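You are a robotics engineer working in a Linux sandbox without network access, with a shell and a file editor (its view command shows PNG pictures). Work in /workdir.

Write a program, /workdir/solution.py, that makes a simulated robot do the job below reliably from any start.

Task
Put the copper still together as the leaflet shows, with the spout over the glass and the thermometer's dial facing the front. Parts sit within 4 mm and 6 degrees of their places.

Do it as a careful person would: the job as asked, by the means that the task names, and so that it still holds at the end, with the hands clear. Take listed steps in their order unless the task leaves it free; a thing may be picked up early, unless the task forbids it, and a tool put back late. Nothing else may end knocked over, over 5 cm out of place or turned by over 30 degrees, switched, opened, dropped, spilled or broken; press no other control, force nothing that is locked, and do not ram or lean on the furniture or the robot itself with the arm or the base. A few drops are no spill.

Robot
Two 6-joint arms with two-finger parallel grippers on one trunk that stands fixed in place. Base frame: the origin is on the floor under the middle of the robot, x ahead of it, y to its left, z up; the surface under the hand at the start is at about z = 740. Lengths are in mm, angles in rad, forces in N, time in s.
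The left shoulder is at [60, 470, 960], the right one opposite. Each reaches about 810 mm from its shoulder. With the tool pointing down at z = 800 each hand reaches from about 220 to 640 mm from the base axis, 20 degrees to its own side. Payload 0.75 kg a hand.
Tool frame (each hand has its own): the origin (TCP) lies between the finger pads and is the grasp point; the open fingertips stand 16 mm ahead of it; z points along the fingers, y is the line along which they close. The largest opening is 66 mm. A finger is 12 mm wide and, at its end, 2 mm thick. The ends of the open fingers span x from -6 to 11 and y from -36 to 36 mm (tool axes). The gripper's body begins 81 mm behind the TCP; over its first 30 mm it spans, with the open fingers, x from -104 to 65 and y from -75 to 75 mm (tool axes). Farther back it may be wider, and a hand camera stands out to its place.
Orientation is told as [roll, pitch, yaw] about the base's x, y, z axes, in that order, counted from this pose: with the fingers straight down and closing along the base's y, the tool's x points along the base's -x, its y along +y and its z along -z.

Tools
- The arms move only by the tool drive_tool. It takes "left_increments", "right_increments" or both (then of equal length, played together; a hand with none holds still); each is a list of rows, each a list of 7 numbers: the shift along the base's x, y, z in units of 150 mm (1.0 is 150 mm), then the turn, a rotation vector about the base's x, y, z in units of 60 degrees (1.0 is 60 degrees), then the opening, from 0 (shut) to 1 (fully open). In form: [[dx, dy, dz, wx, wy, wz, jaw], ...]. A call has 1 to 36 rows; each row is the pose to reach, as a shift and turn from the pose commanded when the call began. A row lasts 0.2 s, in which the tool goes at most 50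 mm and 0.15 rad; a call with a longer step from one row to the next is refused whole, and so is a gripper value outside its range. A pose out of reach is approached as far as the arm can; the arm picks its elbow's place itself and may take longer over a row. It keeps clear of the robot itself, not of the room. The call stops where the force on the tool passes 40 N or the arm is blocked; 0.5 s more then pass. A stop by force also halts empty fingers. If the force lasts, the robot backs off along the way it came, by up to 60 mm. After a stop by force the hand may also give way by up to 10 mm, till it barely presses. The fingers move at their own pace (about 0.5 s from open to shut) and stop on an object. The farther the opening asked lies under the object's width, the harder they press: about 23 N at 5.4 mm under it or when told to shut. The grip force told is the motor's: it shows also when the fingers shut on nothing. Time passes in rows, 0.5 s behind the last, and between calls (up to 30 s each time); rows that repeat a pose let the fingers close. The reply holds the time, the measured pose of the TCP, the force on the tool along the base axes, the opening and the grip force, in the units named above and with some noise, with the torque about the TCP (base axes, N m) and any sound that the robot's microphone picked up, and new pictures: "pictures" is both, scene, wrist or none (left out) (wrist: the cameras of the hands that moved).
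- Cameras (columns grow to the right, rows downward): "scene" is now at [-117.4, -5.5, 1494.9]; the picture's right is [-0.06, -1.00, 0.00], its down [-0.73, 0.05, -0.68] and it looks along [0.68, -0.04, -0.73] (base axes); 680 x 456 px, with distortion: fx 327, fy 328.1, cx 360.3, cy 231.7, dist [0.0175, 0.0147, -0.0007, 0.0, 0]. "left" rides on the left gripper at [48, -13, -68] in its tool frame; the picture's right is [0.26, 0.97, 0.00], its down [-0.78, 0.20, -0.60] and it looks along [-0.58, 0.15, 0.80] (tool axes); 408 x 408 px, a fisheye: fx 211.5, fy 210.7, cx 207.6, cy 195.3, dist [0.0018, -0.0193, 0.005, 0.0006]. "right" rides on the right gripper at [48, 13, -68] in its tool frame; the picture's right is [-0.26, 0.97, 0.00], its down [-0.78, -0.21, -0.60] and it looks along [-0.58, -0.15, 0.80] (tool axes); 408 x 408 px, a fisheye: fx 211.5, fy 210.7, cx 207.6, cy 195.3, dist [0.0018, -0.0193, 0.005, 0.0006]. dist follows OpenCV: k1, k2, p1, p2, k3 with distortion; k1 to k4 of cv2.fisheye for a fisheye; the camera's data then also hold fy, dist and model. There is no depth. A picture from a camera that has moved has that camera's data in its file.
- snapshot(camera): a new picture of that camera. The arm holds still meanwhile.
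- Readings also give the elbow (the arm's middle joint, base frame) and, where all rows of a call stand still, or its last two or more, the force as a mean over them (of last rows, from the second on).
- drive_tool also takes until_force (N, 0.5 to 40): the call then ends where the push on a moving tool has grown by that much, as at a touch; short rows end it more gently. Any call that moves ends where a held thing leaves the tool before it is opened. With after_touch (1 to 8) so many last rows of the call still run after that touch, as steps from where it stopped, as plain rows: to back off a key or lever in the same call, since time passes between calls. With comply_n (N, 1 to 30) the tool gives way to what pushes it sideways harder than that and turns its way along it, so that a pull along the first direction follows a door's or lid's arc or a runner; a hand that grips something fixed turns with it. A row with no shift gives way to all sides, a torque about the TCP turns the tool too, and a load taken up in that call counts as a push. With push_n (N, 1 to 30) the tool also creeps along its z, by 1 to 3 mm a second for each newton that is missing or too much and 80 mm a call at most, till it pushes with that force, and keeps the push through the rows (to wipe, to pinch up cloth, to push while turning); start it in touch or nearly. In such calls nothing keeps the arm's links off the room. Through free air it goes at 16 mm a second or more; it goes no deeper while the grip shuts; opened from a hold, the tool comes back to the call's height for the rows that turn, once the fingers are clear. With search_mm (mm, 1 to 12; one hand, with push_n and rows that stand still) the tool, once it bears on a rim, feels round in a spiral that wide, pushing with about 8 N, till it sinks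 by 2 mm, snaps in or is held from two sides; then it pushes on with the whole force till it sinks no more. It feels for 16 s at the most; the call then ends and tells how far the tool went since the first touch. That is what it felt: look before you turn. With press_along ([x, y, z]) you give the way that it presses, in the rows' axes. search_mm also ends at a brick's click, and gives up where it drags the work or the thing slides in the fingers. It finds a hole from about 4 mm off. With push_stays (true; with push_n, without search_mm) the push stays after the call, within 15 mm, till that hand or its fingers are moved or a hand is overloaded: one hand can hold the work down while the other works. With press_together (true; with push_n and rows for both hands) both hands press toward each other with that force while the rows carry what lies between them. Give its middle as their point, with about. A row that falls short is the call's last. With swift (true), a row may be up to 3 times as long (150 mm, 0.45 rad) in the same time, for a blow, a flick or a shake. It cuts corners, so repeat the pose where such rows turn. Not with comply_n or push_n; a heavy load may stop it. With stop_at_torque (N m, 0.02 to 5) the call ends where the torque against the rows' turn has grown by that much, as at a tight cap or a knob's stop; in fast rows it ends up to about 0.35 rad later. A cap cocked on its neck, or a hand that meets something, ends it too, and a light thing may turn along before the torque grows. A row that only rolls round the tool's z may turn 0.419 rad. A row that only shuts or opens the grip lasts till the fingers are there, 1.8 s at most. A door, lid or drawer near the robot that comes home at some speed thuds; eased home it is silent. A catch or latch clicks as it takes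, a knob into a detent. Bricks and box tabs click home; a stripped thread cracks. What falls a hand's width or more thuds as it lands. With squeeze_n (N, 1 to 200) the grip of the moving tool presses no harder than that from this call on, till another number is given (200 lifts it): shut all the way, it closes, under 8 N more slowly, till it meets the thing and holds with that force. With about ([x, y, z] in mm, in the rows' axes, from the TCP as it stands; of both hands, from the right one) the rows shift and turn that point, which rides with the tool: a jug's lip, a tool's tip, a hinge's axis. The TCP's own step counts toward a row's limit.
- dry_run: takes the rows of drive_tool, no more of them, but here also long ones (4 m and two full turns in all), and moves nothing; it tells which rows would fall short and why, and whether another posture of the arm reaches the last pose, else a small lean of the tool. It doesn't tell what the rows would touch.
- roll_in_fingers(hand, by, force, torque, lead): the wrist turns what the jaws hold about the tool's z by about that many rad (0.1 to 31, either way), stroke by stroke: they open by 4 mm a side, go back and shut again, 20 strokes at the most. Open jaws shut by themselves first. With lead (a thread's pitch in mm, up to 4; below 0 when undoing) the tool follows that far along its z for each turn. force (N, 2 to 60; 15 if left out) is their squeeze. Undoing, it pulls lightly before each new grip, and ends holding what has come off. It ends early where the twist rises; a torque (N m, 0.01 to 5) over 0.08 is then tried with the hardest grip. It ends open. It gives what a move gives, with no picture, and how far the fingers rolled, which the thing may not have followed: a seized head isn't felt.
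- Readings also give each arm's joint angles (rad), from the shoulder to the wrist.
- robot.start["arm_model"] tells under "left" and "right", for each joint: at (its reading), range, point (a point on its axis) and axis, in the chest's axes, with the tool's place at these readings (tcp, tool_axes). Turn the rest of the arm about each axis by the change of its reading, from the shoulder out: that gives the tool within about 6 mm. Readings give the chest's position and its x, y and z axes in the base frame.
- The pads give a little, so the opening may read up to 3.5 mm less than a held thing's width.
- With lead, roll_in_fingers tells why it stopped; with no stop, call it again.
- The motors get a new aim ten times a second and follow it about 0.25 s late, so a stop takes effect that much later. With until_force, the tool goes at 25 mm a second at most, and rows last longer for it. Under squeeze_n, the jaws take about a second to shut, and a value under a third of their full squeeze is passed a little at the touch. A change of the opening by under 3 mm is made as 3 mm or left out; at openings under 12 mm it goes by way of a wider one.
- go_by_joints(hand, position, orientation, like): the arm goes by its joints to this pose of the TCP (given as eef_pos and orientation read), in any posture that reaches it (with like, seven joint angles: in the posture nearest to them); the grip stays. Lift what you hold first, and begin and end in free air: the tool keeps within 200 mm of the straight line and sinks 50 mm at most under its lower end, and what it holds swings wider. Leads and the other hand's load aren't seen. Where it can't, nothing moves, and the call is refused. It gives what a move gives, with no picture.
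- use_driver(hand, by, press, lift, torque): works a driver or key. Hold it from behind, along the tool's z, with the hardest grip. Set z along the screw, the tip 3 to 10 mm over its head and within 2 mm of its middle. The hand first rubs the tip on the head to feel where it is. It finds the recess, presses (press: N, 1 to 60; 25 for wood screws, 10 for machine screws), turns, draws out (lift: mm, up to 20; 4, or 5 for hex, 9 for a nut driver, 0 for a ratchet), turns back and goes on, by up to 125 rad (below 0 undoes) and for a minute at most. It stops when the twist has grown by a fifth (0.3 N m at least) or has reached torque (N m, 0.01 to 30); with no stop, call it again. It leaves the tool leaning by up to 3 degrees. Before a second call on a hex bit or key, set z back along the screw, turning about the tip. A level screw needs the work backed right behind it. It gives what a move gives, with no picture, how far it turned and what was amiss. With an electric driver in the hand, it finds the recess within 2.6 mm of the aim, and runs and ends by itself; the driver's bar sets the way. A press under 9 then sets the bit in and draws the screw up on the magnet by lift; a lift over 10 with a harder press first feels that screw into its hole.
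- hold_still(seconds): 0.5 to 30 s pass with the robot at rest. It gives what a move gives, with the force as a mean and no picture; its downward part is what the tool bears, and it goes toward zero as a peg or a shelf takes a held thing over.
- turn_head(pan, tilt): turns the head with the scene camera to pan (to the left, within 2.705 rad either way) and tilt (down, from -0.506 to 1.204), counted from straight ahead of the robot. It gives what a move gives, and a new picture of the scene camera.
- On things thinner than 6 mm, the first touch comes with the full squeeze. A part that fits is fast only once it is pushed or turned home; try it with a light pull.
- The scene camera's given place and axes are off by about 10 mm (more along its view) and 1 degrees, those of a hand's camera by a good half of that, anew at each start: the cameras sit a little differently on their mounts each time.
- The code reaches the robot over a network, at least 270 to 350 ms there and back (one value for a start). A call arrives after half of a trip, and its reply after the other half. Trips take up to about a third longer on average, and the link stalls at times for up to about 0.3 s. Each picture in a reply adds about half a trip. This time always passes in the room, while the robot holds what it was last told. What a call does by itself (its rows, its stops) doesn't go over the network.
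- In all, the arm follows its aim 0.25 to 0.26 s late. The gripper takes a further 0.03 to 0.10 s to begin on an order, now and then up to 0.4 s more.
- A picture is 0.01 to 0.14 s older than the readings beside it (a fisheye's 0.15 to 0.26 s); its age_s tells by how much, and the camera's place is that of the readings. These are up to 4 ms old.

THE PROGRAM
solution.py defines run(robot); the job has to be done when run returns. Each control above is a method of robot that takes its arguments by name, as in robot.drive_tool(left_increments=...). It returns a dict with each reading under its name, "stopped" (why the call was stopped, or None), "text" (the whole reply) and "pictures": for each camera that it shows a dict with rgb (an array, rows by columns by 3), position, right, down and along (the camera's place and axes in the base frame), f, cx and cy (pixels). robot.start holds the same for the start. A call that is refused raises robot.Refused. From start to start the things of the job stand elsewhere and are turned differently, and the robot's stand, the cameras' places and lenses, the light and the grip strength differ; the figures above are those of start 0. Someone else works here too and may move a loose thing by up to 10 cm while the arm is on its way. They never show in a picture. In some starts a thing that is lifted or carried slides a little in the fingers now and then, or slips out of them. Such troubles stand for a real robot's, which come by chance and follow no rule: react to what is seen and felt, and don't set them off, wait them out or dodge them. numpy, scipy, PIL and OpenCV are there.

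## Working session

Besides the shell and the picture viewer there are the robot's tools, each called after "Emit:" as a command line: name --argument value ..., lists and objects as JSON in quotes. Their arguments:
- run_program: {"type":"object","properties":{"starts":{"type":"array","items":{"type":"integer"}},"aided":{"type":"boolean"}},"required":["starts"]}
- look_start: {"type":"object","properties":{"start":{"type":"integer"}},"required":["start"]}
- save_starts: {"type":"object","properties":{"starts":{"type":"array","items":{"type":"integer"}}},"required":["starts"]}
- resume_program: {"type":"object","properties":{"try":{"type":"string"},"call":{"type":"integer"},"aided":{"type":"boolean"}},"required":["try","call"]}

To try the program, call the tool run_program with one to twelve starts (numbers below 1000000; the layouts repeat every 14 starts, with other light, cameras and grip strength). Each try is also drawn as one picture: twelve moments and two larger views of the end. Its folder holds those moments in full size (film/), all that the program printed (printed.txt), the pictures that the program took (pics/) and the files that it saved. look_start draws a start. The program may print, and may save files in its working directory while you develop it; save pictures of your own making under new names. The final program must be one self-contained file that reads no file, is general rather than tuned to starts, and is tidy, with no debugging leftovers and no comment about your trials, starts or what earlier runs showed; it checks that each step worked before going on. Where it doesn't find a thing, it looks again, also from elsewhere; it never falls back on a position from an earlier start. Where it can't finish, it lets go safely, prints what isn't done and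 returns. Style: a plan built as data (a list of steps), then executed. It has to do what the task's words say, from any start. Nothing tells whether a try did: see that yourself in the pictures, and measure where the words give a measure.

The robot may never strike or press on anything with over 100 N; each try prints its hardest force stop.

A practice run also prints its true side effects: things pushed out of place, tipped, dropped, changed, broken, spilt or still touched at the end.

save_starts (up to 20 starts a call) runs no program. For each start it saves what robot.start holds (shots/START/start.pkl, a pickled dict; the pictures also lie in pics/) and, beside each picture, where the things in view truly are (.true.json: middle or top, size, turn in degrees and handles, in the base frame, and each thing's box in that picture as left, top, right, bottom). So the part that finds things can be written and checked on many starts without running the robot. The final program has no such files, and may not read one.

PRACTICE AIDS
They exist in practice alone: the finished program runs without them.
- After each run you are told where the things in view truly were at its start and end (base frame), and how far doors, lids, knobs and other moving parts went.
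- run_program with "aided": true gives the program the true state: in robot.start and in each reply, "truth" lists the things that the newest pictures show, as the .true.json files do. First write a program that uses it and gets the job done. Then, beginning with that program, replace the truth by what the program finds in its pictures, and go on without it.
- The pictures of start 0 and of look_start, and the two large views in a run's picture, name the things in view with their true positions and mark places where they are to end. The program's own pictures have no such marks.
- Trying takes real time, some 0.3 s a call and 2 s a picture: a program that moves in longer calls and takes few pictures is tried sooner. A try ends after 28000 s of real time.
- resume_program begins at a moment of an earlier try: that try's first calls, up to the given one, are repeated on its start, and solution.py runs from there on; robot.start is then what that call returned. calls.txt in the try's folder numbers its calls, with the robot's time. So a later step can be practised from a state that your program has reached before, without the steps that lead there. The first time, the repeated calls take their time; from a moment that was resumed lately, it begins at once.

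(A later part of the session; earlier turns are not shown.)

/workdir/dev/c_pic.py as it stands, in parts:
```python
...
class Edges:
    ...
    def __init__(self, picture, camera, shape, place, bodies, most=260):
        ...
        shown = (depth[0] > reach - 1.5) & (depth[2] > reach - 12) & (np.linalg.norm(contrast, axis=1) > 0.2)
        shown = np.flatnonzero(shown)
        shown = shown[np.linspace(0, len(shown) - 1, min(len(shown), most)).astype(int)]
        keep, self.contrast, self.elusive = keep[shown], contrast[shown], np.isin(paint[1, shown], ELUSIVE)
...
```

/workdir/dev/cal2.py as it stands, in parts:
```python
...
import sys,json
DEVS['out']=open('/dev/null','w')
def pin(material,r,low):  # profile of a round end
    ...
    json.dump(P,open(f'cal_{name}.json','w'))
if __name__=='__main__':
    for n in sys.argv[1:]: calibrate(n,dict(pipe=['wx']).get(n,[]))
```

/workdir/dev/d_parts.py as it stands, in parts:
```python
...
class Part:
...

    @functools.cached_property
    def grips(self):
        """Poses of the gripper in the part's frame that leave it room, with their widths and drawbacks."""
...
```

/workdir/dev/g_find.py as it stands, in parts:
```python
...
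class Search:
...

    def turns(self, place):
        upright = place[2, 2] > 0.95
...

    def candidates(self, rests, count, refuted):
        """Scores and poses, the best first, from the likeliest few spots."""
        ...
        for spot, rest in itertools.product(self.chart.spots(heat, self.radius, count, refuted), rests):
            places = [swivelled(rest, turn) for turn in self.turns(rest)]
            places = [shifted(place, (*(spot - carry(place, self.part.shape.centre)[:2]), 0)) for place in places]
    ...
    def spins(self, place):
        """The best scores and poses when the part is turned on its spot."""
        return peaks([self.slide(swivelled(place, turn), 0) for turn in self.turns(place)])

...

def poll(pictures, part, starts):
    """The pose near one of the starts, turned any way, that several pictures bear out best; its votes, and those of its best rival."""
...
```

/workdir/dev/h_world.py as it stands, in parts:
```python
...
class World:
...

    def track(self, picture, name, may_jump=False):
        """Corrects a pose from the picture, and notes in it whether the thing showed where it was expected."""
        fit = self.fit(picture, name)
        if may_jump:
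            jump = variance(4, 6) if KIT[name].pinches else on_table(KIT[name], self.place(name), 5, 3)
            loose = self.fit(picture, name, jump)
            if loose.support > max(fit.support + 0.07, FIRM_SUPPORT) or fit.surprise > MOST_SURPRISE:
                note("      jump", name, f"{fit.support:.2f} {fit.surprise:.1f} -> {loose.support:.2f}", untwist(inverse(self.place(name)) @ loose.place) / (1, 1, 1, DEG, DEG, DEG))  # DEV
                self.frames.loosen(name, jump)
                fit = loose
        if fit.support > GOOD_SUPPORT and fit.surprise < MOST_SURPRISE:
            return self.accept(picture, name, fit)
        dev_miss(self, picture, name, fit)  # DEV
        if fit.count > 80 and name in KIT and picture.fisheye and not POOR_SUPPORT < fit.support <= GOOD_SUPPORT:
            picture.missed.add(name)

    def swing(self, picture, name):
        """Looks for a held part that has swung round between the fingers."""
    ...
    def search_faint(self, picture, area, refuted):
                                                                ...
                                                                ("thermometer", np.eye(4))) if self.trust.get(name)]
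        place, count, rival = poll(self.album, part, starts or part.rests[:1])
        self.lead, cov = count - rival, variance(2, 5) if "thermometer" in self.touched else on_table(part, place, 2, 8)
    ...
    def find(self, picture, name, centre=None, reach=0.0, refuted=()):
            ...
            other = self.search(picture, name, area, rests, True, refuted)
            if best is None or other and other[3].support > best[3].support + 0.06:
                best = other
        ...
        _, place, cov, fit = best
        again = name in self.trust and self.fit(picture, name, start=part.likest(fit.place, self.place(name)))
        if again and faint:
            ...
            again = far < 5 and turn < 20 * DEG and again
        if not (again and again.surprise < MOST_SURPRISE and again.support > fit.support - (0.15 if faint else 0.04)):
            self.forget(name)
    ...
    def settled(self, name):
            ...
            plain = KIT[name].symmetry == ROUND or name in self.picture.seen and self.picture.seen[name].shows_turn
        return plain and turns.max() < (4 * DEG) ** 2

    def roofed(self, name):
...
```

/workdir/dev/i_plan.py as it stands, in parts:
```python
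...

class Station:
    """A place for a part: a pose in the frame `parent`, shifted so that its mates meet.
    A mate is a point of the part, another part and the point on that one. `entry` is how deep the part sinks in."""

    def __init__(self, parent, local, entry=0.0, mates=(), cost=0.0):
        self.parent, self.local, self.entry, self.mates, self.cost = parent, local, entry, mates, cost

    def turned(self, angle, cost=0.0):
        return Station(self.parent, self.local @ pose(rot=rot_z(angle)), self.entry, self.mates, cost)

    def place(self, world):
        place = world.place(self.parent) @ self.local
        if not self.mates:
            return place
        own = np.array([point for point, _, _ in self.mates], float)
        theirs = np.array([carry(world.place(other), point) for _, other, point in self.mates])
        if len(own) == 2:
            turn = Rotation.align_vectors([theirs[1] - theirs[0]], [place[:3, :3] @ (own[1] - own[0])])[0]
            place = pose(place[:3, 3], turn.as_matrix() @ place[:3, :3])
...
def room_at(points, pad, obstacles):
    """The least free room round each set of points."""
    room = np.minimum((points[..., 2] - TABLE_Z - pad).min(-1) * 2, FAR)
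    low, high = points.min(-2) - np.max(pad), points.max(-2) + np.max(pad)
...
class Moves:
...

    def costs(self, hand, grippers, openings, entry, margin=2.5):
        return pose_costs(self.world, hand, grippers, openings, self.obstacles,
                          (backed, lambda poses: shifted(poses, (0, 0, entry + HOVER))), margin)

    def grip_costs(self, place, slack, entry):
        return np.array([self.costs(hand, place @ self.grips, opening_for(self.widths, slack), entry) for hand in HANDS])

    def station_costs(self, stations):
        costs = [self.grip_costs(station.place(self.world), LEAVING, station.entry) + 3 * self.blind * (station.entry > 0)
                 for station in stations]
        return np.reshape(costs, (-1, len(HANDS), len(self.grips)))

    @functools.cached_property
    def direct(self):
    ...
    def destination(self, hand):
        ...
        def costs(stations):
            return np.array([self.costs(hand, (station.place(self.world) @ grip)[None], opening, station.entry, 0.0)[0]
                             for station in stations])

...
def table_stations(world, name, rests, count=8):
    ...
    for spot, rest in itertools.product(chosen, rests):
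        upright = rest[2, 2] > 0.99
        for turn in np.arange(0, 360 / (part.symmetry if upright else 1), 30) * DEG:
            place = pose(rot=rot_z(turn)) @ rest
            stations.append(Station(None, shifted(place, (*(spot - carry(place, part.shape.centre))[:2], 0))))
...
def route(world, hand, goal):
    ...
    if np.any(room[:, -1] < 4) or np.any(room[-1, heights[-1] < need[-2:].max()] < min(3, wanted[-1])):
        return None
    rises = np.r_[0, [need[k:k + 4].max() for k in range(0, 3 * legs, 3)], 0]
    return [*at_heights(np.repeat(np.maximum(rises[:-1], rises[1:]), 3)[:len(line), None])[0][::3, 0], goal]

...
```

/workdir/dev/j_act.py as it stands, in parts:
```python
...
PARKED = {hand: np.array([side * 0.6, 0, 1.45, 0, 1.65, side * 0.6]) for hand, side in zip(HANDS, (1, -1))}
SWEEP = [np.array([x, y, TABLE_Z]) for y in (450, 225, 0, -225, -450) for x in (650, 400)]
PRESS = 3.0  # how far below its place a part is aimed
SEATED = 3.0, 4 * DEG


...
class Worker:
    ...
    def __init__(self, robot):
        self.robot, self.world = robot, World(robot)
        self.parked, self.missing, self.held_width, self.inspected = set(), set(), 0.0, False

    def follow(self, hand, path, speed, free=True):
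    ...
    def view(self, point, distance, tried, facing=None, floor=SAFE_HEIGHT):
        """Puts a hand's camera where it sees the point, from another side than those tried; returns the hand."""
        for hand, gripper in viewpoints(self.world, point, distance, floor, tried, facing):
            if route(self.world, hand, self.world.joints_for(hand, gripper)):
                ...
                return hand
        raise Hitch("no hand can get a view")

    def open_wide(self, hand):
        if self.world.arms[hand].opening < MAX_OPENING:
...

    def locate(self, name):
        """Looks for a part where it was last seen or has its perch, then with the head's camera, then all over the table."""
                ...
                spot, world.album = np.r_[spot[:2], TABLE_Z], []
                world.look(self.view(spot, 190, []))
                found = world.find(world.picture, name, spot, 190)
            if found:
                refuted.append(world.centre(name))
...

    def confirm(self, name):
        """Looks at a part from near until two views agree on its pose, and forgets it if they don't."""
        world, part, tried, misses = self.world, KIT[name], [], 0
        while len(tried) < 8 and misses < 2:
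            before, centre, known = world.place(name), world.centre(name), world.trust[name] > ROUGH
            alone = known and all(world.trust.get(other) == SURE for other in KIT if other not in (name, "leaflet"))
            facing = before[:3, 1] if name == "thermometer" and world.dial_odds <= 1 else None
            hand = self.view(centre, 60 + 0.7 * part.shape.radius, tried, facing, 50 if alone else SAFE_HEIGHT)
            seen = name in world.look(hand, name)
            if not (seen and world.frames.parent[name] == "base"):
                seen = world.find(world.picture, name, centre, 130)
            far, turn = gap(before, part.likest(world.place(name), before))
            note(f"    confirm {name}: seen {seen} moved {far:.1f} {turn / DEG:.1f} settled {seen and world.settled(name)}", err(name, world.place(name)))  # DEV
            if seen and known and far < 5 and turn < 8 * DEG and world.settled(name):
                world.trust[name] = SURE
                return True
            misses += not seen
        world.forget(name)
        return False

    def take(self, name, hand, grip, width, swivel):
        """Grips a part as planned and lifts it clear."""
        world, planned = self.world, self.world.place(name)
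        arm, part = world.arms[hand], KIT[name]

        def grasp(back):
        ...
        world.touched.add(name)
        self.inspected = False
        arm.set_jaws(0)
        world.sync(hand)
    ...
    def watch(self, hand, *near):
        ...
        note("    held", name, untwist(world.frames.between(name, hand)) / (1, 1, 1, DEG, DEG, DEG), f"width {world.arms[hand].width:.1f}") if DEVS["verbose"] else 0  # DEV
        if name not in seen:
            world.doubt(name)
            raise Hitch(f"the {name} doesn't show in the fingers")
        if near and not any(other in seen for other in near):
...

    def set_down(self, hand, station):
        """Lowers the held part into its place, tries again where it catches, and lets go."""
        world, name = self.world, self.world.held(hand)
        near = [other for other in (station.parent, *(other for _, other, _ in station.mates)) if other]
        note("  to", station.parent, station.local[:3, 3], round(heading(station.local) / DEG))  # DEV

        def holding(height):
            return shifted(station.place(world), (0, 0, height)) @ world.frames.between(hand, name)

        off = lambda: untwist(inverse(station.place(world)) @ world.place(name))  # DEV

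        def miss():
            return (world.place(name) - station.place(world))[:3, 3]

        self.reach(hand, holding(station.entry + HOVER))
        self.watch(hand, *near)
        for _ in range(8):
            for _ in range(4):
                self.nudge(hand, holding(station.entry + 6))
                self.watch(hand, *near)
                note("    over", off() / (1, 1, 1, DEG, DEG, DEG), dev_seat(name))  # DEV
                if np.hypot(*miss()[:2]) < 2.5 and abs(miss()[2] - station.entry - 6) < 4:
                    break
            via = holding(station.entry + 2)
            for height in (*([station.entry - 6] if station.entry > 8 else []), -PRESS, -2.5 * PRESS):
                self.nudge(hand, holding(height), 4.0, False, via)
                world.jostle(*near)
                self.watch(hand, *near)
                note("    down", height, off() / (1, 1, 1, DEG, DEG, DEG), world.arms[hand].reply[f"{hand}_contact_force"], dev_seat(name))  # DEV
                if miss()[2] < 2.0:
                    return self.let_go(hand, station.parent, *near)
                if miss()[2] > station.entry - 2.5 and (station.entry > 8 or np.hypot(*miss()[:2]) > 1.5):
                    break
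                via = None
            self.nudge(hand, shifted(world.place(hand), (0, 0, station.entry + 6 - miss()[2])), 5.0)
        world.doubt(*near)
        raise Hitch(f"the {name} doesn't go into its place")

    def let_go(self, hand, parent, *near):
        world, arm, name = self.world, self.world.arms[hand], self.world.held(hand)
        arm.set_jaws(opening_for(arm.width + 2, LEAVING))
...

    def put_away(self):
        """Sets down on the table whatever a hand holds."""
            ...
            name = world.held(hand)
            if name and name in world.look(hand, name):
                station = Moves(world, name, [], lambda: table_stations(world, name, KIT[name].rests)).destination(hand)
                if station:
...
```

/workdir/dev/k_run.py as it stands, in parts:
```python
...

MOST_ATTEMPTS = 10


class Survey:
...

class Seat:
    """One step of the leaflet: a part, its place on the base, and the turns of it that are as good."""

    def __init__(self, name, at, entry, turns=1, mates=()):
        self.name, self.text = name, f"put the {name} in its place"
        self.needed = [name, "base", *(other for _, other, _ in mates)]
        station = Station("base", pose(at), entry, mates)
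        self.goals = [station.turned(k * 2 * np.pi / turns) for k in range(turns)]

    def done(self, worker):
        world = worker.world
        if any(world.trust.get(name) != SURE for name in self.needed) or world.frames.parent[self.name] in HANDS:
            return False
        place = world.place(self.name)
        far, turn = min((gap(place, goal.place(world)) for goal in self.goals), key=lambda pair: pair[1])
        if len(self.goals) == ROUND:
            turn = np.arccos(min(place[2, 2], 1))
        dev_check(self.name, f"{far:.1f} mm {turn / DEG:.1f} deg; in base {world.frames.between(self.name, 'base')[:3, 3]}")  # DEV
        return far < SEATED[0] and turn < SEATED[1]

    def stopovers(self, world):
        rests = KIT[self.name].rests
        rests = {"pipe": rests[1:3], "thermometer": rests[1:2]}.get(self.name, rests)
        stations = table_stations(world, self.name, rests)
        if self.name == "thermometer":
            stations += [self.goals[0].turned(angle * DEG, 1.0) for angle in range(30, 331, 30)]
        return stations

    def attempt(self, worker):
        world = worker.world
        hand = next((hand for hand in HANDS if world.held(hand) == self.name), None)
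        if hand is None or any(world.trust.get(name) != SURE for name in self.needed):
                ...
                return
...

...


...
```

```bash
cd /workdir/dev; cat > t37.py <<'EOF'
from th import *
D=views(); part=KIT['thermometer']; rows=[]
for s in (35,37,28):
    v=D[s]
    for p in v: p.others=p.bodies
    P=v[:4]; T=P[-1].T; area=T[:2,3]+np.array([[-130],[130]])
    charts=[Chart(p,p.camera,p.others,p.table,area,TABLE_Z+12,3) for p in P]
    spots=charts[0].spots(sum(c.roundness(p) for c,p in zip(charts,P)),17,9,[])
    best,c,b=poll(P,part,[shifted(part.rests[k],(*q,0)) for q in spots if np.linalg.norm(q-T[:2,3])>40 for k in (0,1,3)]); ims=[]
    print(s,c,carry(inverse(P[0].places['holder']),best[:3,3]),best[2,:3])
    for p in P:
        e=Edges(p,p.camera,part.shape,best,[*p.others,(part.shape,best)],400); p.marks=[('t',e.pixels,p.ridge(e.pixels,e.normal))]; im=drawn(p,3)[::-1,::-1]
        u=(p.project(carry(inverse(p.camera),best[:3,3]))*3).astype(int); im=np.pad(im,((120,120),(120,120),(0,0))); ims.append(im[u[1]:u[1]+240,u[0]:u[0]+240][::-1,::-1])
    rows.append(np.hstack(ims))
cv2.imwrite('/workdir/pics/s.png',np.vstack(rows))
EOF
python t37.py
```

```text
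35 32.25232 [101.9 -17.7   5.6] [ 0. -1.  0.]
37 42.851086 [ 77.7 -80.6   5.6] [ 0. -1.  0.]
28 26.694933 [ 16.6 103.9  16.7] [-0.9  0.   0.5]
```

View /workdir/pics/s.png

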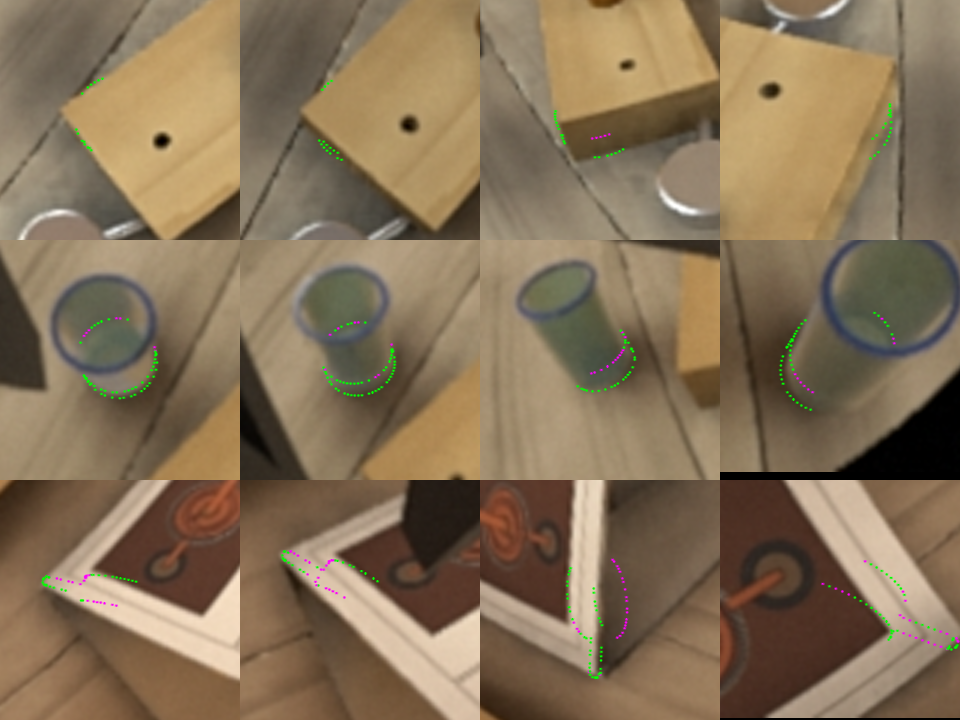

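```bash
cd /workdir/dev; cat > ed.py <<'EOF'
def sub(f,a,b,n=1):
    s=open(f).read(); assert s.count(a)>=1,(f,a); open(f,'w').write(s.replace(a,b) if n==0 else s.replace(a,b,n))
def between(f,a,b,new):
    s=open(f).read(); i=s.index(a); j=s.index(b,i) if b else len(s); open(f,'w').write(s[:i]+new+s[j:])
EOF
python - <<'EOF'
from ed import *
sub('c_pic.py','''        shown = np.flatnonzero(shown)
''','''        shown = np.flatnonzero(shown & ~(np.isin(paint[1], ELUSIVE) & (paint[2] == MATERIAL["paper"])))
''')
f='g_find.py'
between(f,'def poll(',None,'''def poll(pictures, part, starts, obstacles):
    """The free pose near one of the starts, turned any way, that several pictures bear out best;
    its votes, and those of its best rival."""
    core = 0.7 * part.coarse[part.coarse[:, 2] > -17]

    def tally(places):
        counts = np.array([sum(votes(picture, part.shape, place) for picture in pictures)
                           - 1000 * (room_at(carry(place, core) + POLL_SHIFTS[:, None], 0, obstacles) < 1.5) for place in places])
        return counts.max(1), np.array([shifted(place, POLL_SHIFTS[k]) for place, k in zip(places, counts.argmax(1))])

    counts, places = tally([swivelled(place, turn) for place in starts for turn in part.turns(place, 24)])
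    finer = tally([swivelled(place, turn * DEG) for place in places[np.argsort(-counts)[:8]] for turn in (-8, 8)])
    counts, places = np.r_[counts, finer[0]], np.r_[places, finer[1]]
    best = places[np.argmax(counts)]
    far, turn = np.array([gap(best, part.likest(place, best)) for place in places]).T
    return best, counts.max(), np.max(counts[(far > 8) | (turn > 45 * DEG)], initial=0)
''')
between(f,'    def turns(self, place):','    def candidates(','')
sub(f,'self.turns(rest)','self.part.turns(rest, 12)'); sub(f,'self.turns(place)','self.part.turns(place, 12)')
sub('d_parts.py','''    @functools.cached_property
    def tumbles(self):''','''    def turns(self, place, step):
        """The turns about the vertical, that many degrees apart, that make the part look different."""
        return np.arange(0, 360 / (self.symmetry if place[2, 2] > 0.95 else 1), step) * DEG

    @functools.cached_property
    def tumbles(self):''')
f='h_world.py'
sub(f,'poll(self.album, part, starts or part.rests[:1])','poll(self.album, part, starts or part.rests[:1], self.obstacles("thermometer"))')
between(f,'    def track(self','    def swing(self','''    def track(self, picture, name, may_jump=False):
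        """Corrects a pose from the picture, and notes in it whether the thing showed where it was expected."""
        fit, held = self.fit(picture, name), self.frames.parent[name] in HANDS
        if may_jump:
            jump = variance(4, 6) if KIT[name].pinches else on_table(KIT[name], self.place(name), 5, 3)
            loose = self.fit(picture, name, jump)
            if loose.support > max(fit.support + (0.08 if held else 0.15), FIRM_SUPPORT) or fit.surprise > MOST_SURPRISE:
                note("      jump", name, f"{fit.support:.2f} {fit.surprise:.1f} -> {loose.support:.2f}", untwist(inverse(self.place(name)) @ loose.place) / (1, 1, 1, DEG, DEG, DEG))  # DEV
                self.frames.loosen(name, jump)
                fit = loose
        if fit.support > GOOD_SUPPORT and fit.surprise < MOST_SURPRISE:
            return self.accept(picture, name, fit)
        dev_miss(self, picture, name, fit)  # DEV
        if fit.count > (20 if held else 80) and name in KIT and picture.fisheye and not POOR_SUPPORT < fit.support <= GOOD_SUPPORT:
            picture.missed.add(name)

''')
sub(f,'''            self.accept(picture, name, fit)

    def perch(''','''            self.accept(picture, name, fit)
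            picture.missed.discard(name)

    def perch(''')
between(f,'        again = name in self.trust and self.fit(','        if not (again and again.surprise','''        alike = part.likest(fit.place, self.place(name)) if name in self.trust else None
        near = alike is not None and np.all(np.less(gap(alike, self.place(name)), (6, 20 * DEG) if faint else (40, 30 * DEG)))
        again = near and self.fit(picture, name, start=alike)
''')
sub(f,'other[3].support > best[3].support + 0.06','other[3].support > best[3].support + 0.1')
sub(f,'''        return plain and turns.max() < (4 * DEG) ** 2
''','''        return plain and turns.max() < ((1.5 if self.frames.parent[name] else 4) * DEG) ** 2
''')
f='i_plan.py'
between(f,'class Station:','    def place(self, world):','''class Station:
    """A place for a part: a pose in the frame `parent`, shifted so that its mates meet.
    A mate is a point of the part, another part and the point on that one. `entry` is how deep the part sinks in.
    A part that stands loose in its hole is set down leaning on its side by `lean`, and only in a narrow grip."""

    def __init__(self, parent, local, entry=0.0, mates=(), lean=0.0, cost=0.0):
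        self.parent, self.local, self.entry, self.mates, self.lean, self.cost = parent, local, entry, mates, lean, cost

    def turned(self, angle):
        return Station(self.parent, self.local @ pose(rot=rot_z(angle)), self.entry, self.mates, self.lean)

    def miss(self, world, place):
        """How far a part in this pose is off sideways and upward, where it is off most."""
        points = [point for point, _, _ in self.mates] or [(0, 0, 0)]
        apart = carry(place, points) - carry(self.place(world), points)
        return np.linalg.norm(apart[:, :2], axis=1).max(), apart[:, 2].max()

''')
sub(f,'''        place = world.place(self.parent) @ self.local
''','''        place = world.place(self.parent) @ self.local @ pose(rot=rot_y(self.lean))
''')
sub(f,'''    room = np.minimum((points[..., 2] - TABLE_Z - pad).min(-1) * 2, FAR)''','''    room = np.minimum((2 * (points[..., 2] - TABLE_Z) - pad).min(-1), FAR)''')
between(f,'    def costs(self, hand, grippers','    @functools.cached_property','''    def costs(self, hand, grippers, openings, entry, margin=2.5):
        return pose_costs(self.world, hand, grippers, openings, self.obstacles,
                          (backed, lambda poses: shifted(poses, (0, 0, entry + HOVER))), margin)

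    def grip_costs(self, place, slack, entry):
        return np.array([self.costs(hand, place @ self.grips, opening_for(self.widths, slack), entry) for hand in HANDS])

    def station_costs(self, stations):
        costs = [self.grip_costs(station.place(self.world), LEAVING, station.entry) + 3 * self.blind * (station.entry > 0)
                 + station.unfit(self.widths) for station in stations]
        return np.reshape(costs, (-1, len(HANDS), len(self.grips)))

''')
sub(f,'''    def miss(self, world, place):''','''    def unfit(self, width):
        return 3 * REGRIP_COST * (self.lean > 0) * (width > 20)

    def miss(self, world, place):''')
sub(f,'''station.entry, 0.0)[0]
                             for station in stations])''','''station.entry, 0.0)[0]
                             + station.unfit(self.world.arms[hand].width) for station in stations])''')
sub(f,'''        upright = rest[2, 2] > 0.99
        for turn in np.arange(0, 360 / (part.symmetry if upright else 1), 30) * DEG:
''','''        for turn in part.turns(rest, 30):
''')
f='j_act.py'
sub(f,'for x in (650, 400)]','for x in (760, 600, 400)]')
between(f,'''        raise Hitch("no hand can get a view")''','    def open_wide','        return None\n\n')
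sub(f,'''returns the hand."""
        for hand, gripper in viewpoints''','''returns the hand, if one can."""
        for hand, gripper in viewpoints''')
sub(f,'''                world.look(self.view(spot, 190, []))
                found = world.find(world.picture, name, spot, 190)
''','''                hand = self.view(spot, 190, [], floor=self.floor(name))
                if hand is None:
                    continue
                world.look(hand)
                found = world.find(world.picture, name, spot, 190, refuted)
''')
sub(f,'''    def locate(self, name):''','''    def floor(self, name):
        """How low a hand may go for a look: low only when it is known where everything else is."""
        return 50 if all(self.world.trust.get(other) == SURE for other in KIT if other not in (name, "leaflet")) else SAFE_HEIGHT

    def locate(self, name):''')
between(f,'    def confirm(self, name):','    def take(self','''    def confirm(self, name):
        """Looks at a part from near until two views agree on its pose, and forgets it if they don't."""
        world, part, tried, misses = self.world, KIT[name], [], 0
        if world.frames.parent[name] == "base":
            world.frames.loosen(name, variance(1.5, 2))
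        while len(tried) < 8 and misses < 2:
            before, centre, known = world.place(name), world.centre(name), world.trust[name] > ROUGH
            facing = before[:3, 1] if name == "thermometer" and world.dial_odds <= 1 else None
            hand = self.view(centre, 60 + 0.7 * part.shape.radius, tried, facing, self.floor(name) if known else SAFE_HEIGHT)
            if hand is None:
                break
            seen, seated = name in world.look(hand, name), world.frames.parent[name] == "base"
            if not (seen and seated):
                seen = world.find(world.picture, name, centre, 130)
            far, turn = gap(before, part.likest(world.place(name), before))
            note(f"    confirm {name}: seen {seen} moved {far:.1f} {turn / DEG:.1f} settled {seen and world.settled(name)}", err(name, world.place(name)))  # DEV
            if seen and known and far < 5 and turn < 8 * DEG and world.settled(name) and len(tried) > seated:
                world.trust[name] = SURE
                self.confirmed.add(name)
                return True
            misses += not seen or (far > 40 and len(tried) > 2)
        world.forget(name)
        return False

''')
sub(f,'''        self.parked, self.missing, self.held_width, self.inspected = set(), set(), 0.0, False
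''','''        self.parked, self.missing, self.confirmed = set(), set(), set()
        self.held_width, self.inspected = 0.0, False
''')
sub(f,'''        self.inspected = False
        arm.set_jaws(0)''','''        self.confirmed, self.inspected = set(), False
        arm.set_jaws(0)''')
sub(f,'''        if name not in seen:
            world.doubt(name)
            raise Hitch(f"the {name} doesn't show in the fingers")''','''        if name in world.picture.missed:
            raise Hitch(f"the {name} doesn't show in the fingers")''')
between(f,'    def set_down(self','    def put_away(self','''    def set_down(self, hand, station):
        """Lowers the held part into its place, tries again a little aside where it catches, and lets go."""
        world, name, entry = self.world, self.world.held(hand), station.entry
        near = [other for other in (station.parent, *(other for _, other, _ in station.mates)) if other]
        note("  to", station.parent, station.local[:3, 3], round(heading(station.local) / DEG))  # DEV
        off = lambda: (world.place(name) - station.place(world))[:3, 3]  # DEV

        def holding(height, aside=0.0):
            return shifted(station.place(world), height * UP + aside) @ world.frames.between(hand, name)

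        def move(height, aside, speed, free, via=None):
            self.nudge(hand, holding(height, aside), speed, free, via)
            if not free:
                world.jostle(*near)
            self.watch(hand, *near)
            note("    to", height, aside, "off", off(), world.arms[hand].reply[f"{hand}_contact_force"], dev_seat(name))  # DEV
            return station.miss(world, shifted(world.place(name), -aside))

        self.reach(hand, holding(entry + HOVER))
        self.watch(hand, *near)
        sight = unit((world.place(name) - world.place(f"{hand} camera"))[:3, 3] * (1, 1, 0))
        preload = PRELOAD * (station.lean > 0) * station.place(world)[:3, 0] * (1, 1, 0)
        for attempt, aside in enumerate(np.outer(DITHER, sight)):
            for _ in range(4):
                sideways, high = move(entry + 6, aside, 10.0, True)
                if sideways < 2.5 and abs(high - entry - 6) < 4:
                    break
            via = holding(entry + 2, aside)
            if entry > 8:
                sideways, high = move(entry - 6, aside, 4.0, False, via)
                via = holding(entry - 6, aside + preload)
            for press in (PRESS, 2.5 * PRESS) if entry <= 8 or high < entry - 2.5 else ():
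                sideways, high = move(-press, aside + preload, 4.0, False, via)
                if high < max(2.0 + 0.3 * attempt, entry / 2 * (press > PRESS)):
                    return self.let_go(hand, station, near)
                if high > entry - 2.5 and sideways > 1.5:
                    break
                via = None
            self.nudge(hand, shifted(world.place(hand), (0, 0, entry + 6 - high)), 5.0)
        world.doubt(*near)
        raise Hitch(f"the {name} doesn't go into its place")

    def let_go(self, hand, station, near):
        """Opens the fingers, backs off and sees how the part has settled."""
        world, arm, name = self.world, self.world.arms[hand], self.world.held(hand)
        arm.set_jaws(opening_for(arm.width + 2, LEAVING))
        place, goal = world.place(name), station.place(world)
        level = Rotation.align_vectors([UP], [place[:3, :3] @ goal[2, :3]])[0].as_matrix()
        place = pose((*place[:2, 3], goal[2, 3]), level @ place[:3, :3])
        cov = on_table(KIT[name], place, 1.2, 1.5) + variance(0.3, 2.5 if name == "thermometer" else 0.8)
        world.frames.put(name, station.parent, inverse(world.place(station.parent)) @ place, cov)
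        self.nudge(hand, backed(world.place(hand)), 8.0)
        world.jostle(*near)
        if name not in world.look(hand, name, *near):
            world.doubt(name)
        note("    released", dev_seat(name))  # DEV

''')
sub(f,'''            if name and name in world.look(hand, name):
''','''            if name and (world.look(hand, name) or True) and name not in world.picture.missed:
''')
between(f,'''            if name and (world.look''','''                station = Moves''','''            if name:
                world.look(hand, name)
            if name and name not in world.picture.missed:
''')
sub(f,'''SEATED = 3.0, 4 * DEG
''','''PRELOAD = 2.0  # how far beyond the side of its hole a leaning part is aimed
DITHER = (0, 0, 1.5, -1.5, 0, 3, -3, 1.5, -1.5)  # the aim of each try at a hole, along the camera's line of sight
''')
f='k_run.py'
between(f,'class Seat:','class Inspect:','''class Seat:
    """One step of the leaflet: a part, its place on the base, the turns of it that are as good,
    and the part that covers it later."""

    def __init__(self, name, at, entry, turns=1, mates=(), lean=0.0, under=None):
        self.name, self.text, self.under = name, f"put the {name} in its place", under
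        self.needed = [name, "base", *(other for _, other, _ in mates)]
        station = Station("base", pose(at), entry, mates, lean)
        self.goals = [station.turned(k * 2 * np.pi / turns) for k in range(turns)]

    def done(self, worker):
        world = worker.world
        if any(world.trust.get(name) != SURE for name in self.needed) or world.frames.parent[self.name] in HANDS:
            return False
        place, goal = world.frames.between(self.name, "base"), self.goals[0]
        sideways, high = goal.miss(world, world.place(self.name))
        tilt, turn = np.arccos(min(place[2, 2], 1)), wrap(heading(place), 2 * np.pi / len(self.goals)) * (len(self.goals) < ROUND)
        dev_check(self.name, f"{sideways:.1f} {high:.1f} mm tilt {tilt / DEG:.1f} turn {turn / DEG:.1f}")  # DEV
        seated = max(sideways, abs(high)) < MOST_OFF and max(tilt - 1.5 * goal.lean, abs(turn)) < MOST_ASKEW
        return seated or world.roofed(self.name)

    def stopovers(self, world):
        rests = KIT[self.name].rests
        stations = table_stations(world, self.name, {"pipe": rests[1:3], "thermometer": rests[1:2]}.get(self.name, rests))
        if self.name == "thermometer":
            well = self.goals[0]
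            stations += [Station("base", well.turned(angle * DEG).local, well.entry, well.mates, cost=1.0) for angle in range(0, 360, 30)]
        return stations

    def topmost(self, world):
        """The step whose part has to come off before this one's can be moved; this step if none."""
        above = next((step for step in PLAN if isinstance(step, Seat) and step.name == self.under), None)
        if above and above.name in world.trust and above.goals[0].miss(world, world.place(above.name))[0] < 25:
            return above.topmost(world)
        return self

    def attempt(self, worker):
        world = worker.world
        if world.frames.parent.get(self.name) == "base" and self.name not in worker.confirmed:
            world.doubt(self.name)
        if self.name not in map(world.held, HANDS) or any(world.trust.get(name) != SURE for name in self.needed):
            worker.put_away()
            worker.account(*self.needed)
            if next_step(worker) is not self:
                return
        top = self.topmost(world)
        if top is self:
            worker.bring(self.name, self.goals, lambda: self.stopovers(world))
        else:
            worker.bring(top.name, table_stations(world, top.name, KIT[top.name].rests[-2:]), list)


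''')
sub(f,'MOST_ATTEMPTS = 10\n','MOST_ATTEMPTS = 10\nMOST_OFF, MOST_ASKEW = 3.5, 4.5 * DEG\n')
sub(f,'''            world.look(hand, *(name for name in names if not world.roofed(name)))
''','''            if hand:
                world.look(hand)
''')
sub(f,'''        names = [step.name for step in PLAN if isinstance(step, Seat)]
''','')
between(f,'PLAN = [','def next_step','''PLAN = [
    Survey,
    Seat("burner", (-85, 0, 16.3), 4, ROUND, under="trivet"),
    Seat("trivet", (-85, 0, 8.2), 8, 3, under="pot"),
    Seat("pot", (-85, 0, 58), 8, 2, [((0, 0, 0), "trivet", (0, 0, 50))], under="head"),
    Seat("head", (-85, 0, 134), 12, ROUND, [((0, 0, 11.6), "pot", (0, 0, 87.6))], under="pipe"),
    Seat("glass", (131.3, 0, 16.3), 4, ROUND, under="bucket"),
    Seat("bucket", (55.1, 0, 72.6), 6, under="pipe"),
    Seat("pipe", (-15, 0, 164), 12, 1, [((-PIN_X, 0, 48.2), "head", (0, 0, 77.9)), ((PIN_X, 0, 12.2), "bucket", (0, 0, 103.6))],
         under="thermometer"),
    Seat("thermometer", (-55, 0, 280), 13, 1, [((0, 0, -20.8), "pipe", (-40, 0, 95.4))], lean=3 * DEG),
    Inspect,
]


''')
sub('j_act.py','''    def put_away(self):''','''    def bring(self, name, goals, stopovers):
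        """Moves a part to one of its goals, or to a stopover on the way there."""
        world = self.world
        moves, hand = Moves(world, name, goals, stopovers), world.frames.parent[name]
        if hand not in HANDS:
            choice = moves.first_grip()
            if choice is None:
                world.doubt(name)
                raise Hitch(f"no hand can move the {name}")
            hand = choice[0]
            self.take(name, *choice)
        station = moves.destination(hand)
        if station is None:
            world.doubt(name)
            raise Hitch(f"the {name} can't be set down in this grip")
        self.set_down(hand, station)

    def put_away(self):''')
EOF
cat > t38.py <<'EOF'
# offline feasibility of all steps in all layouts, from true poses
from lib import *
import sys,json
class R:
    def __init__(s,k): s.start=pickle.load(open(f'../shots/{k}/start.pkl','rb'))
def layout(k):
    T={}
    for f in glob.glob(f'../shots/{k}/pics/*.true.json'):
        d=json.load(open(f)); d=d if isinstance(d,list) else d.get('things',d)
        for t in d: T[t['name']]=t
    for r in sorted(glob.glob('../runs/01[4-9]_*')+glob.glob('../runs/02*')):
        if int(r.split('start')[1])%14==k:
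            for f in sorted(glob.glob(r+'/w00[1-9].pkl')):
                for t in pickle.load(open(f,'rb'))['truth'].values(): T.setdefault(t['name'],t)
    return T
def world(k):
    w=World(R(k)); T=layout(k)
    for t in T.values():
        if t['name'] in NAMES: n,P=true_pose(t)
        elif 'leaflet' in t['name']: n='leaflet'; P=pose((*t['centre'][:2],TABLE_Z),rot_z((t['yaw']+90)*DEG))@pose((-62,0,0))
        else: continue
        w.frames.put(n,None,P,variance(1,1)); w.trust[n]=SURE
    if 'holder' not in w.trust: w.frames.put('holder',None,w.place('pipe')@inverse(PERCHES['pipe']),variance(1,1)); w.trust['holder']=SURE
    return w
if __name__=='__main__':
  DEVS['out']=open('/dev/null','w')
  import lib,io
  for k in map(int,sys.argv[1:]):
    w=world(k); line=[]; t=time.time()
    for s in PLAN[1:-1]:
        if s.name not in w.trust: line.append(s.name+' ?'); continue
        DEVS['out']=io.StringIO(); m=Moves(w,s.name,s.goals,lambda:s.stopovers(w)); c=m.first_grip(); o=DEVS['out'].getvalue().split()
        line.append(f"{s.name[:4]} {o[2][0]} {o[4]}"+('' if o[4]==o[6][:-1] else '*')+f" w{float(o[8]):.0f} t{o[-1]}")
        w.frames.put(s.name,'base',s.goals[0].local,variance(1,1))
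    print(k,'|'.join(line),f'{time.time()-t:.0f}s',flush=True)
EOF
python t38.py 0 1 2 3 4 5 6 > /tmp/a.txt & python t38.py 7 8 9 10 11 12 13; wait; cat /tmp/a.txt
```

```text
7 burn l 1.6 w48 t24|triv l 0.5 w4 t24|pot l 0.8 w53 t32|head l 1.2 w21 t32|glas r 0.0 w39 t0|buck r 0.0 w21 t0|pipe r 1.7 w12 t38|ther r 8.9* w33 t24 29s
8 burn l 0.7 w48 t0|triv l 0.2 w4 t16|pot l 0.0 w53 t0|head l 0.1 w21 t8|glas r 2.6 w7 t24|buck r 0.5 w21 t24|pipe r 0.9 w12 t34|ther r 2.3 w11 t40 17s
9 burn l 1.7 w48 t24|triv l 0.1 w4 t8|pot l 0.5 w53 t24|head l 0.7 w21 t24|glas r 0.0 w39 t0|buck r 0.1 w21 t8|pipe r 3.0 w12 t38|ther r 11.3* w33 t40 25s
10 burn l 0.7 w48 t0|triv l 0.0 w4 t0|pot l 0.1 w53 t8|head l 0.2 w21 t16|glas r 3.9 w7 t40|buck r 1.0 w21 t32|pipe r 1.5 w13 t24|ther r 9.4* w33 t24 21s
11 burn l 0.7 w48 t0|triv l 0.5 w4 t24|pot l 0.1 w53 t8|head l 0.2 w21 t16|glas r 0.0 w39 t0|buck r 1.0 w21 t32|pipe r 1.0 w12 t34|ther r 0.9 w11 t30 17s
12 burn l 0.9 w48 t8|triv l 0.0 w4 t0|pot l 0.1 w53 t8|head l 0.2 w21 t16|glas r 0.0 w39 t0|buck r 0.8 w21 t32|pipe r 1.2 w13 t16|ther r 19.0* w33 t36 28s
13 burn r 2.5 w48 t40|triv l 0.1 w4 t8|pot l 0.0 w53 t0|head l 0.1 w21 t8|glas r 0.0 w39 t0|buck r 0.1 w21 t8|pipe r 1.7 w13 t24|ther r 0.8 w11 t24 17s
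0 burn l 3.6 w48 t48|triv l 5.3* w4 t32|pot l 1.3 w53 t40|head l 1.8 w21 t40|glas r 0.1 w39 t8|buck r 0.0 w21 t0|pipe r 1.3 w13 t16|ther l inf w11 t62 29s
1 burn l 0.7 w48 t0|triv l 0.8 w4 t32|pot l 0.0 w53 t0|head l 0.0 w21 t0|glas r 2.8 w7 t32|buck r 1.1 w21 t32|pipe r 1.5 w12 t34|ther r 6.3* w11 t40 22s
2 burn l 1.4 w48 t24|triv l 0.0 w4 t0|pot l 0.2 w53 t16|head l 0.8 w21 t32|glas r 2.5 w39 t24|buck r 0.2 w21 t16|pipe r 0.9 w12 t34|ther r 7.9* w33 t26 22s
3 burn l 1.4 w48 t16|triv l 0.2 w4 t16|pot l 0.5 w53 t24|head l 1.0 w21 t32|glas r 1.4 w39 t40|buck r 1.3 w21 t40|pipe r 12.5* w13 t56|ther r 10.0* w33 t38 34s
4 burn l inf w48 t0|triv l 0.8 w4 t24|pot l 1.2 w53 t32|head l 1.3 w21 t40|glas r 0.0 w39 t0|buck r 0.1 w21 t8|pipe r 4.8 w12 t41|ther r 13.6* w33 t12 25s
5 burn l 0.9 w48 t8|triv l 0.1 w4 t8|pot l 0.2 w53 t16|head l 0.4 w21 t16|glas r 3.2 w7 t32|buck r 0.3 w21 t16|pipe r 1.8 w13 t32|ther r 3.0 w11 t32 17s
6 burn l 0.7 w48 t0|triv l 0.2 w4 t16|pot l 0.0 w53 t0|head l 0.1 w21 t8|glas r 4.4 w7 t40|buck r 0.8 w21 t32|pipe r 1.5 w13 t24|ther r 11.1* w11 t42 22s
```

```bash
cd /workdir/dev
cat > t39.py <<'EOF'
from t38 import *
def why(w,name,hand,swivels=(0,)):
    G,W,Dr,B=KIT[name].grips; rows=[]
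    for a in swivels:
        g=swivelled(w.place(name),a*DEG)@G; q=w.joints_for(hand,g); tilt=np.arccos(-g[:,2,2])/DEG
        room=np.minimum(q-JOINT_LOW,JOINT_HIGH-q)
        for k in np.flatnonzero((room.min(1)>-.25)&(tilt<88)):
            pts,pad=gripper_points(opening_for(W[k],TAKING)); c=carry(g[k],pts)
            rs={n:float((KIT[n].shape.distance(carry(inverse(w.place(n)),c))-pad).min()) for n in w.parts() if n!=name}; rs['table']=float((2*(c[:,2]-TABLE_Z)-pad).min())
            L=limbs_at(hand,q[k][None]); rs['limbs']=float(room_at(L,LIMB_RADIUS,w.obstacles(name))[0]); n=min(rs,key=rs.get)
            rows.append((min(rs[n]-2.5,100*(room[k].min()-.025)),f'sw {a} w{W[k]:.0f} tilt {tilt[k]:.0f} joint {room[k].argmin()} {room[k].min():.2f} {n} {rs[n]:.1f} at {pts[np.argmin(2*c[:,2]-pad)]} q {q[k]}'))
    for r in sorted(rows,reverse=True)[:7]: print(' ',round(r[0],1),r[1])
if __name__=='__main__':
    why(world(4),'burner','left'); print(); w=world(0); why(w,'thermometer','right',(-14,0,14)); print(w.place('leaflet')[:3,3],w.place('thermometer'))
EOF
python t39.py
```

```text
  -6.1 sw 0 w48 tilt 56 joint 1 -0.03 trivet -3.6 at [ 68. -30. -72.] q [-0.1  1.2  0.7 -1.   0.4  1.2]
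  -6.1 sw 0 w48 tilt 48 joint 1 -0.03 trivet -3.6 at [  5.3 -32.   16. ] q [-0.2  1.2  0.7  0.1  0.4 -0.1]
  -6.8 sw 0 w48 tilt 48 joint 1 -0.04 trivet -4.3 at [  5.3 -32.   16. ] q [-0.2  1.3  0.7 -0.3  0.4  0.4]
  -7.1 sw 0 w48 tilt 48 joint 1 -0.04 trivet -4.6 at [  5.3 -32.   16. ] q [-0.2  1.3  0.7 -0.3  0.4  0.4]
  -7.4 sw 0 w48 tilt 56 joint 1 -0.04 trivet -4.9 at [ 68. -30. -72.] q [-0.1  1.3  0.7 -1.   0.4  1.2]
  -7.9 sw 0 w48 tilt 56 joint 1 -0.01 trivet -5.4 at [ 68. -30. -72.] q [-0.3  1.2  0.8  1.   0.3 -1.1]
  -8.1 sw 0 w48 tilt 56 joint 4 -0.00 trivet -5.6 at [ 68. -30. -72.] q [-0.2  1.2  0.8 -0.9  0.2  1. ]

  -4.0 sw -14 w33 tilt 45 joint 1 -0.01 holder 1.1 at [ 4.4 26.5 16. ] q [ 0.1  1.2  0.7  0.4  0.5 -1.4]
  -5.1 sw -14 w33 tilt 45 joint 1 -0.03 table -1.1 at [ 4.4 26.5 16. ] q [ 0.1  1.2  0.6  0.4  0.5 -1.3]
  -6.2 sw -14 w33 tilt 51 joint 1 -0.01 holder -3.7 at [ 63.  75. -81.] q [ 0.   1.2  0.7  0.8  0.5 -1.8]
  -6.2 sw 14 w11 tilt 42 joint 1 -0.04 pipe 1.1 at [  5.3 -13.5  16. ] q [ 0.2  1.3  0.6 -0.3  0.6  0.4]
  -7.1 sw -14 w33 tilt 51 joint 1 -0.02 holder -4.6 at [ 63.  75. -81.] q [ 0.   1.2  0.7  0.8  0.5 -1.7]
  -7.1 sw 14 w11 tilt 54 joint 1 0.01 holder -4.6 at [ 68. -30. -72.] q [ 0.2  1.2  0.8 -0.8  0.3  1. ]
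  -7.1 sw 14 w11 tilt 46 joint 1 -0.05 pipe -3.7 at [  5.3 -13.5  16. ] q [ 0.2  1.3  0.6 -0.4  0.5  0.5]Traceback (most recent call last):
  File "/workdir/dev/t39.py", line 14, in <module>
    why(world(4),'burner','left'); print(); w=world(0); why(w,'thermometer','right',(-14,0,14)); print(w.place('leaflet')[:3,3],w.place('thermometer'))
                                                                                                       ~~~~~~~^^^^^^^^^^^
  File "/workdir/dev/h_world.py", line 42, in place
    return self.frames.place(name)
           ~~~~~~~~~~~~~~~~~^^^^^^
  File "/workdir/dev/f_track.py", line 46, in place
    return np.eye(4) if name is None else self.place(self.parent[name]) @ self.given[name] @ self.own[name]
                                                     ~~~~~~~~~~~^^^^^^
KeyError: 'leaflet'
```

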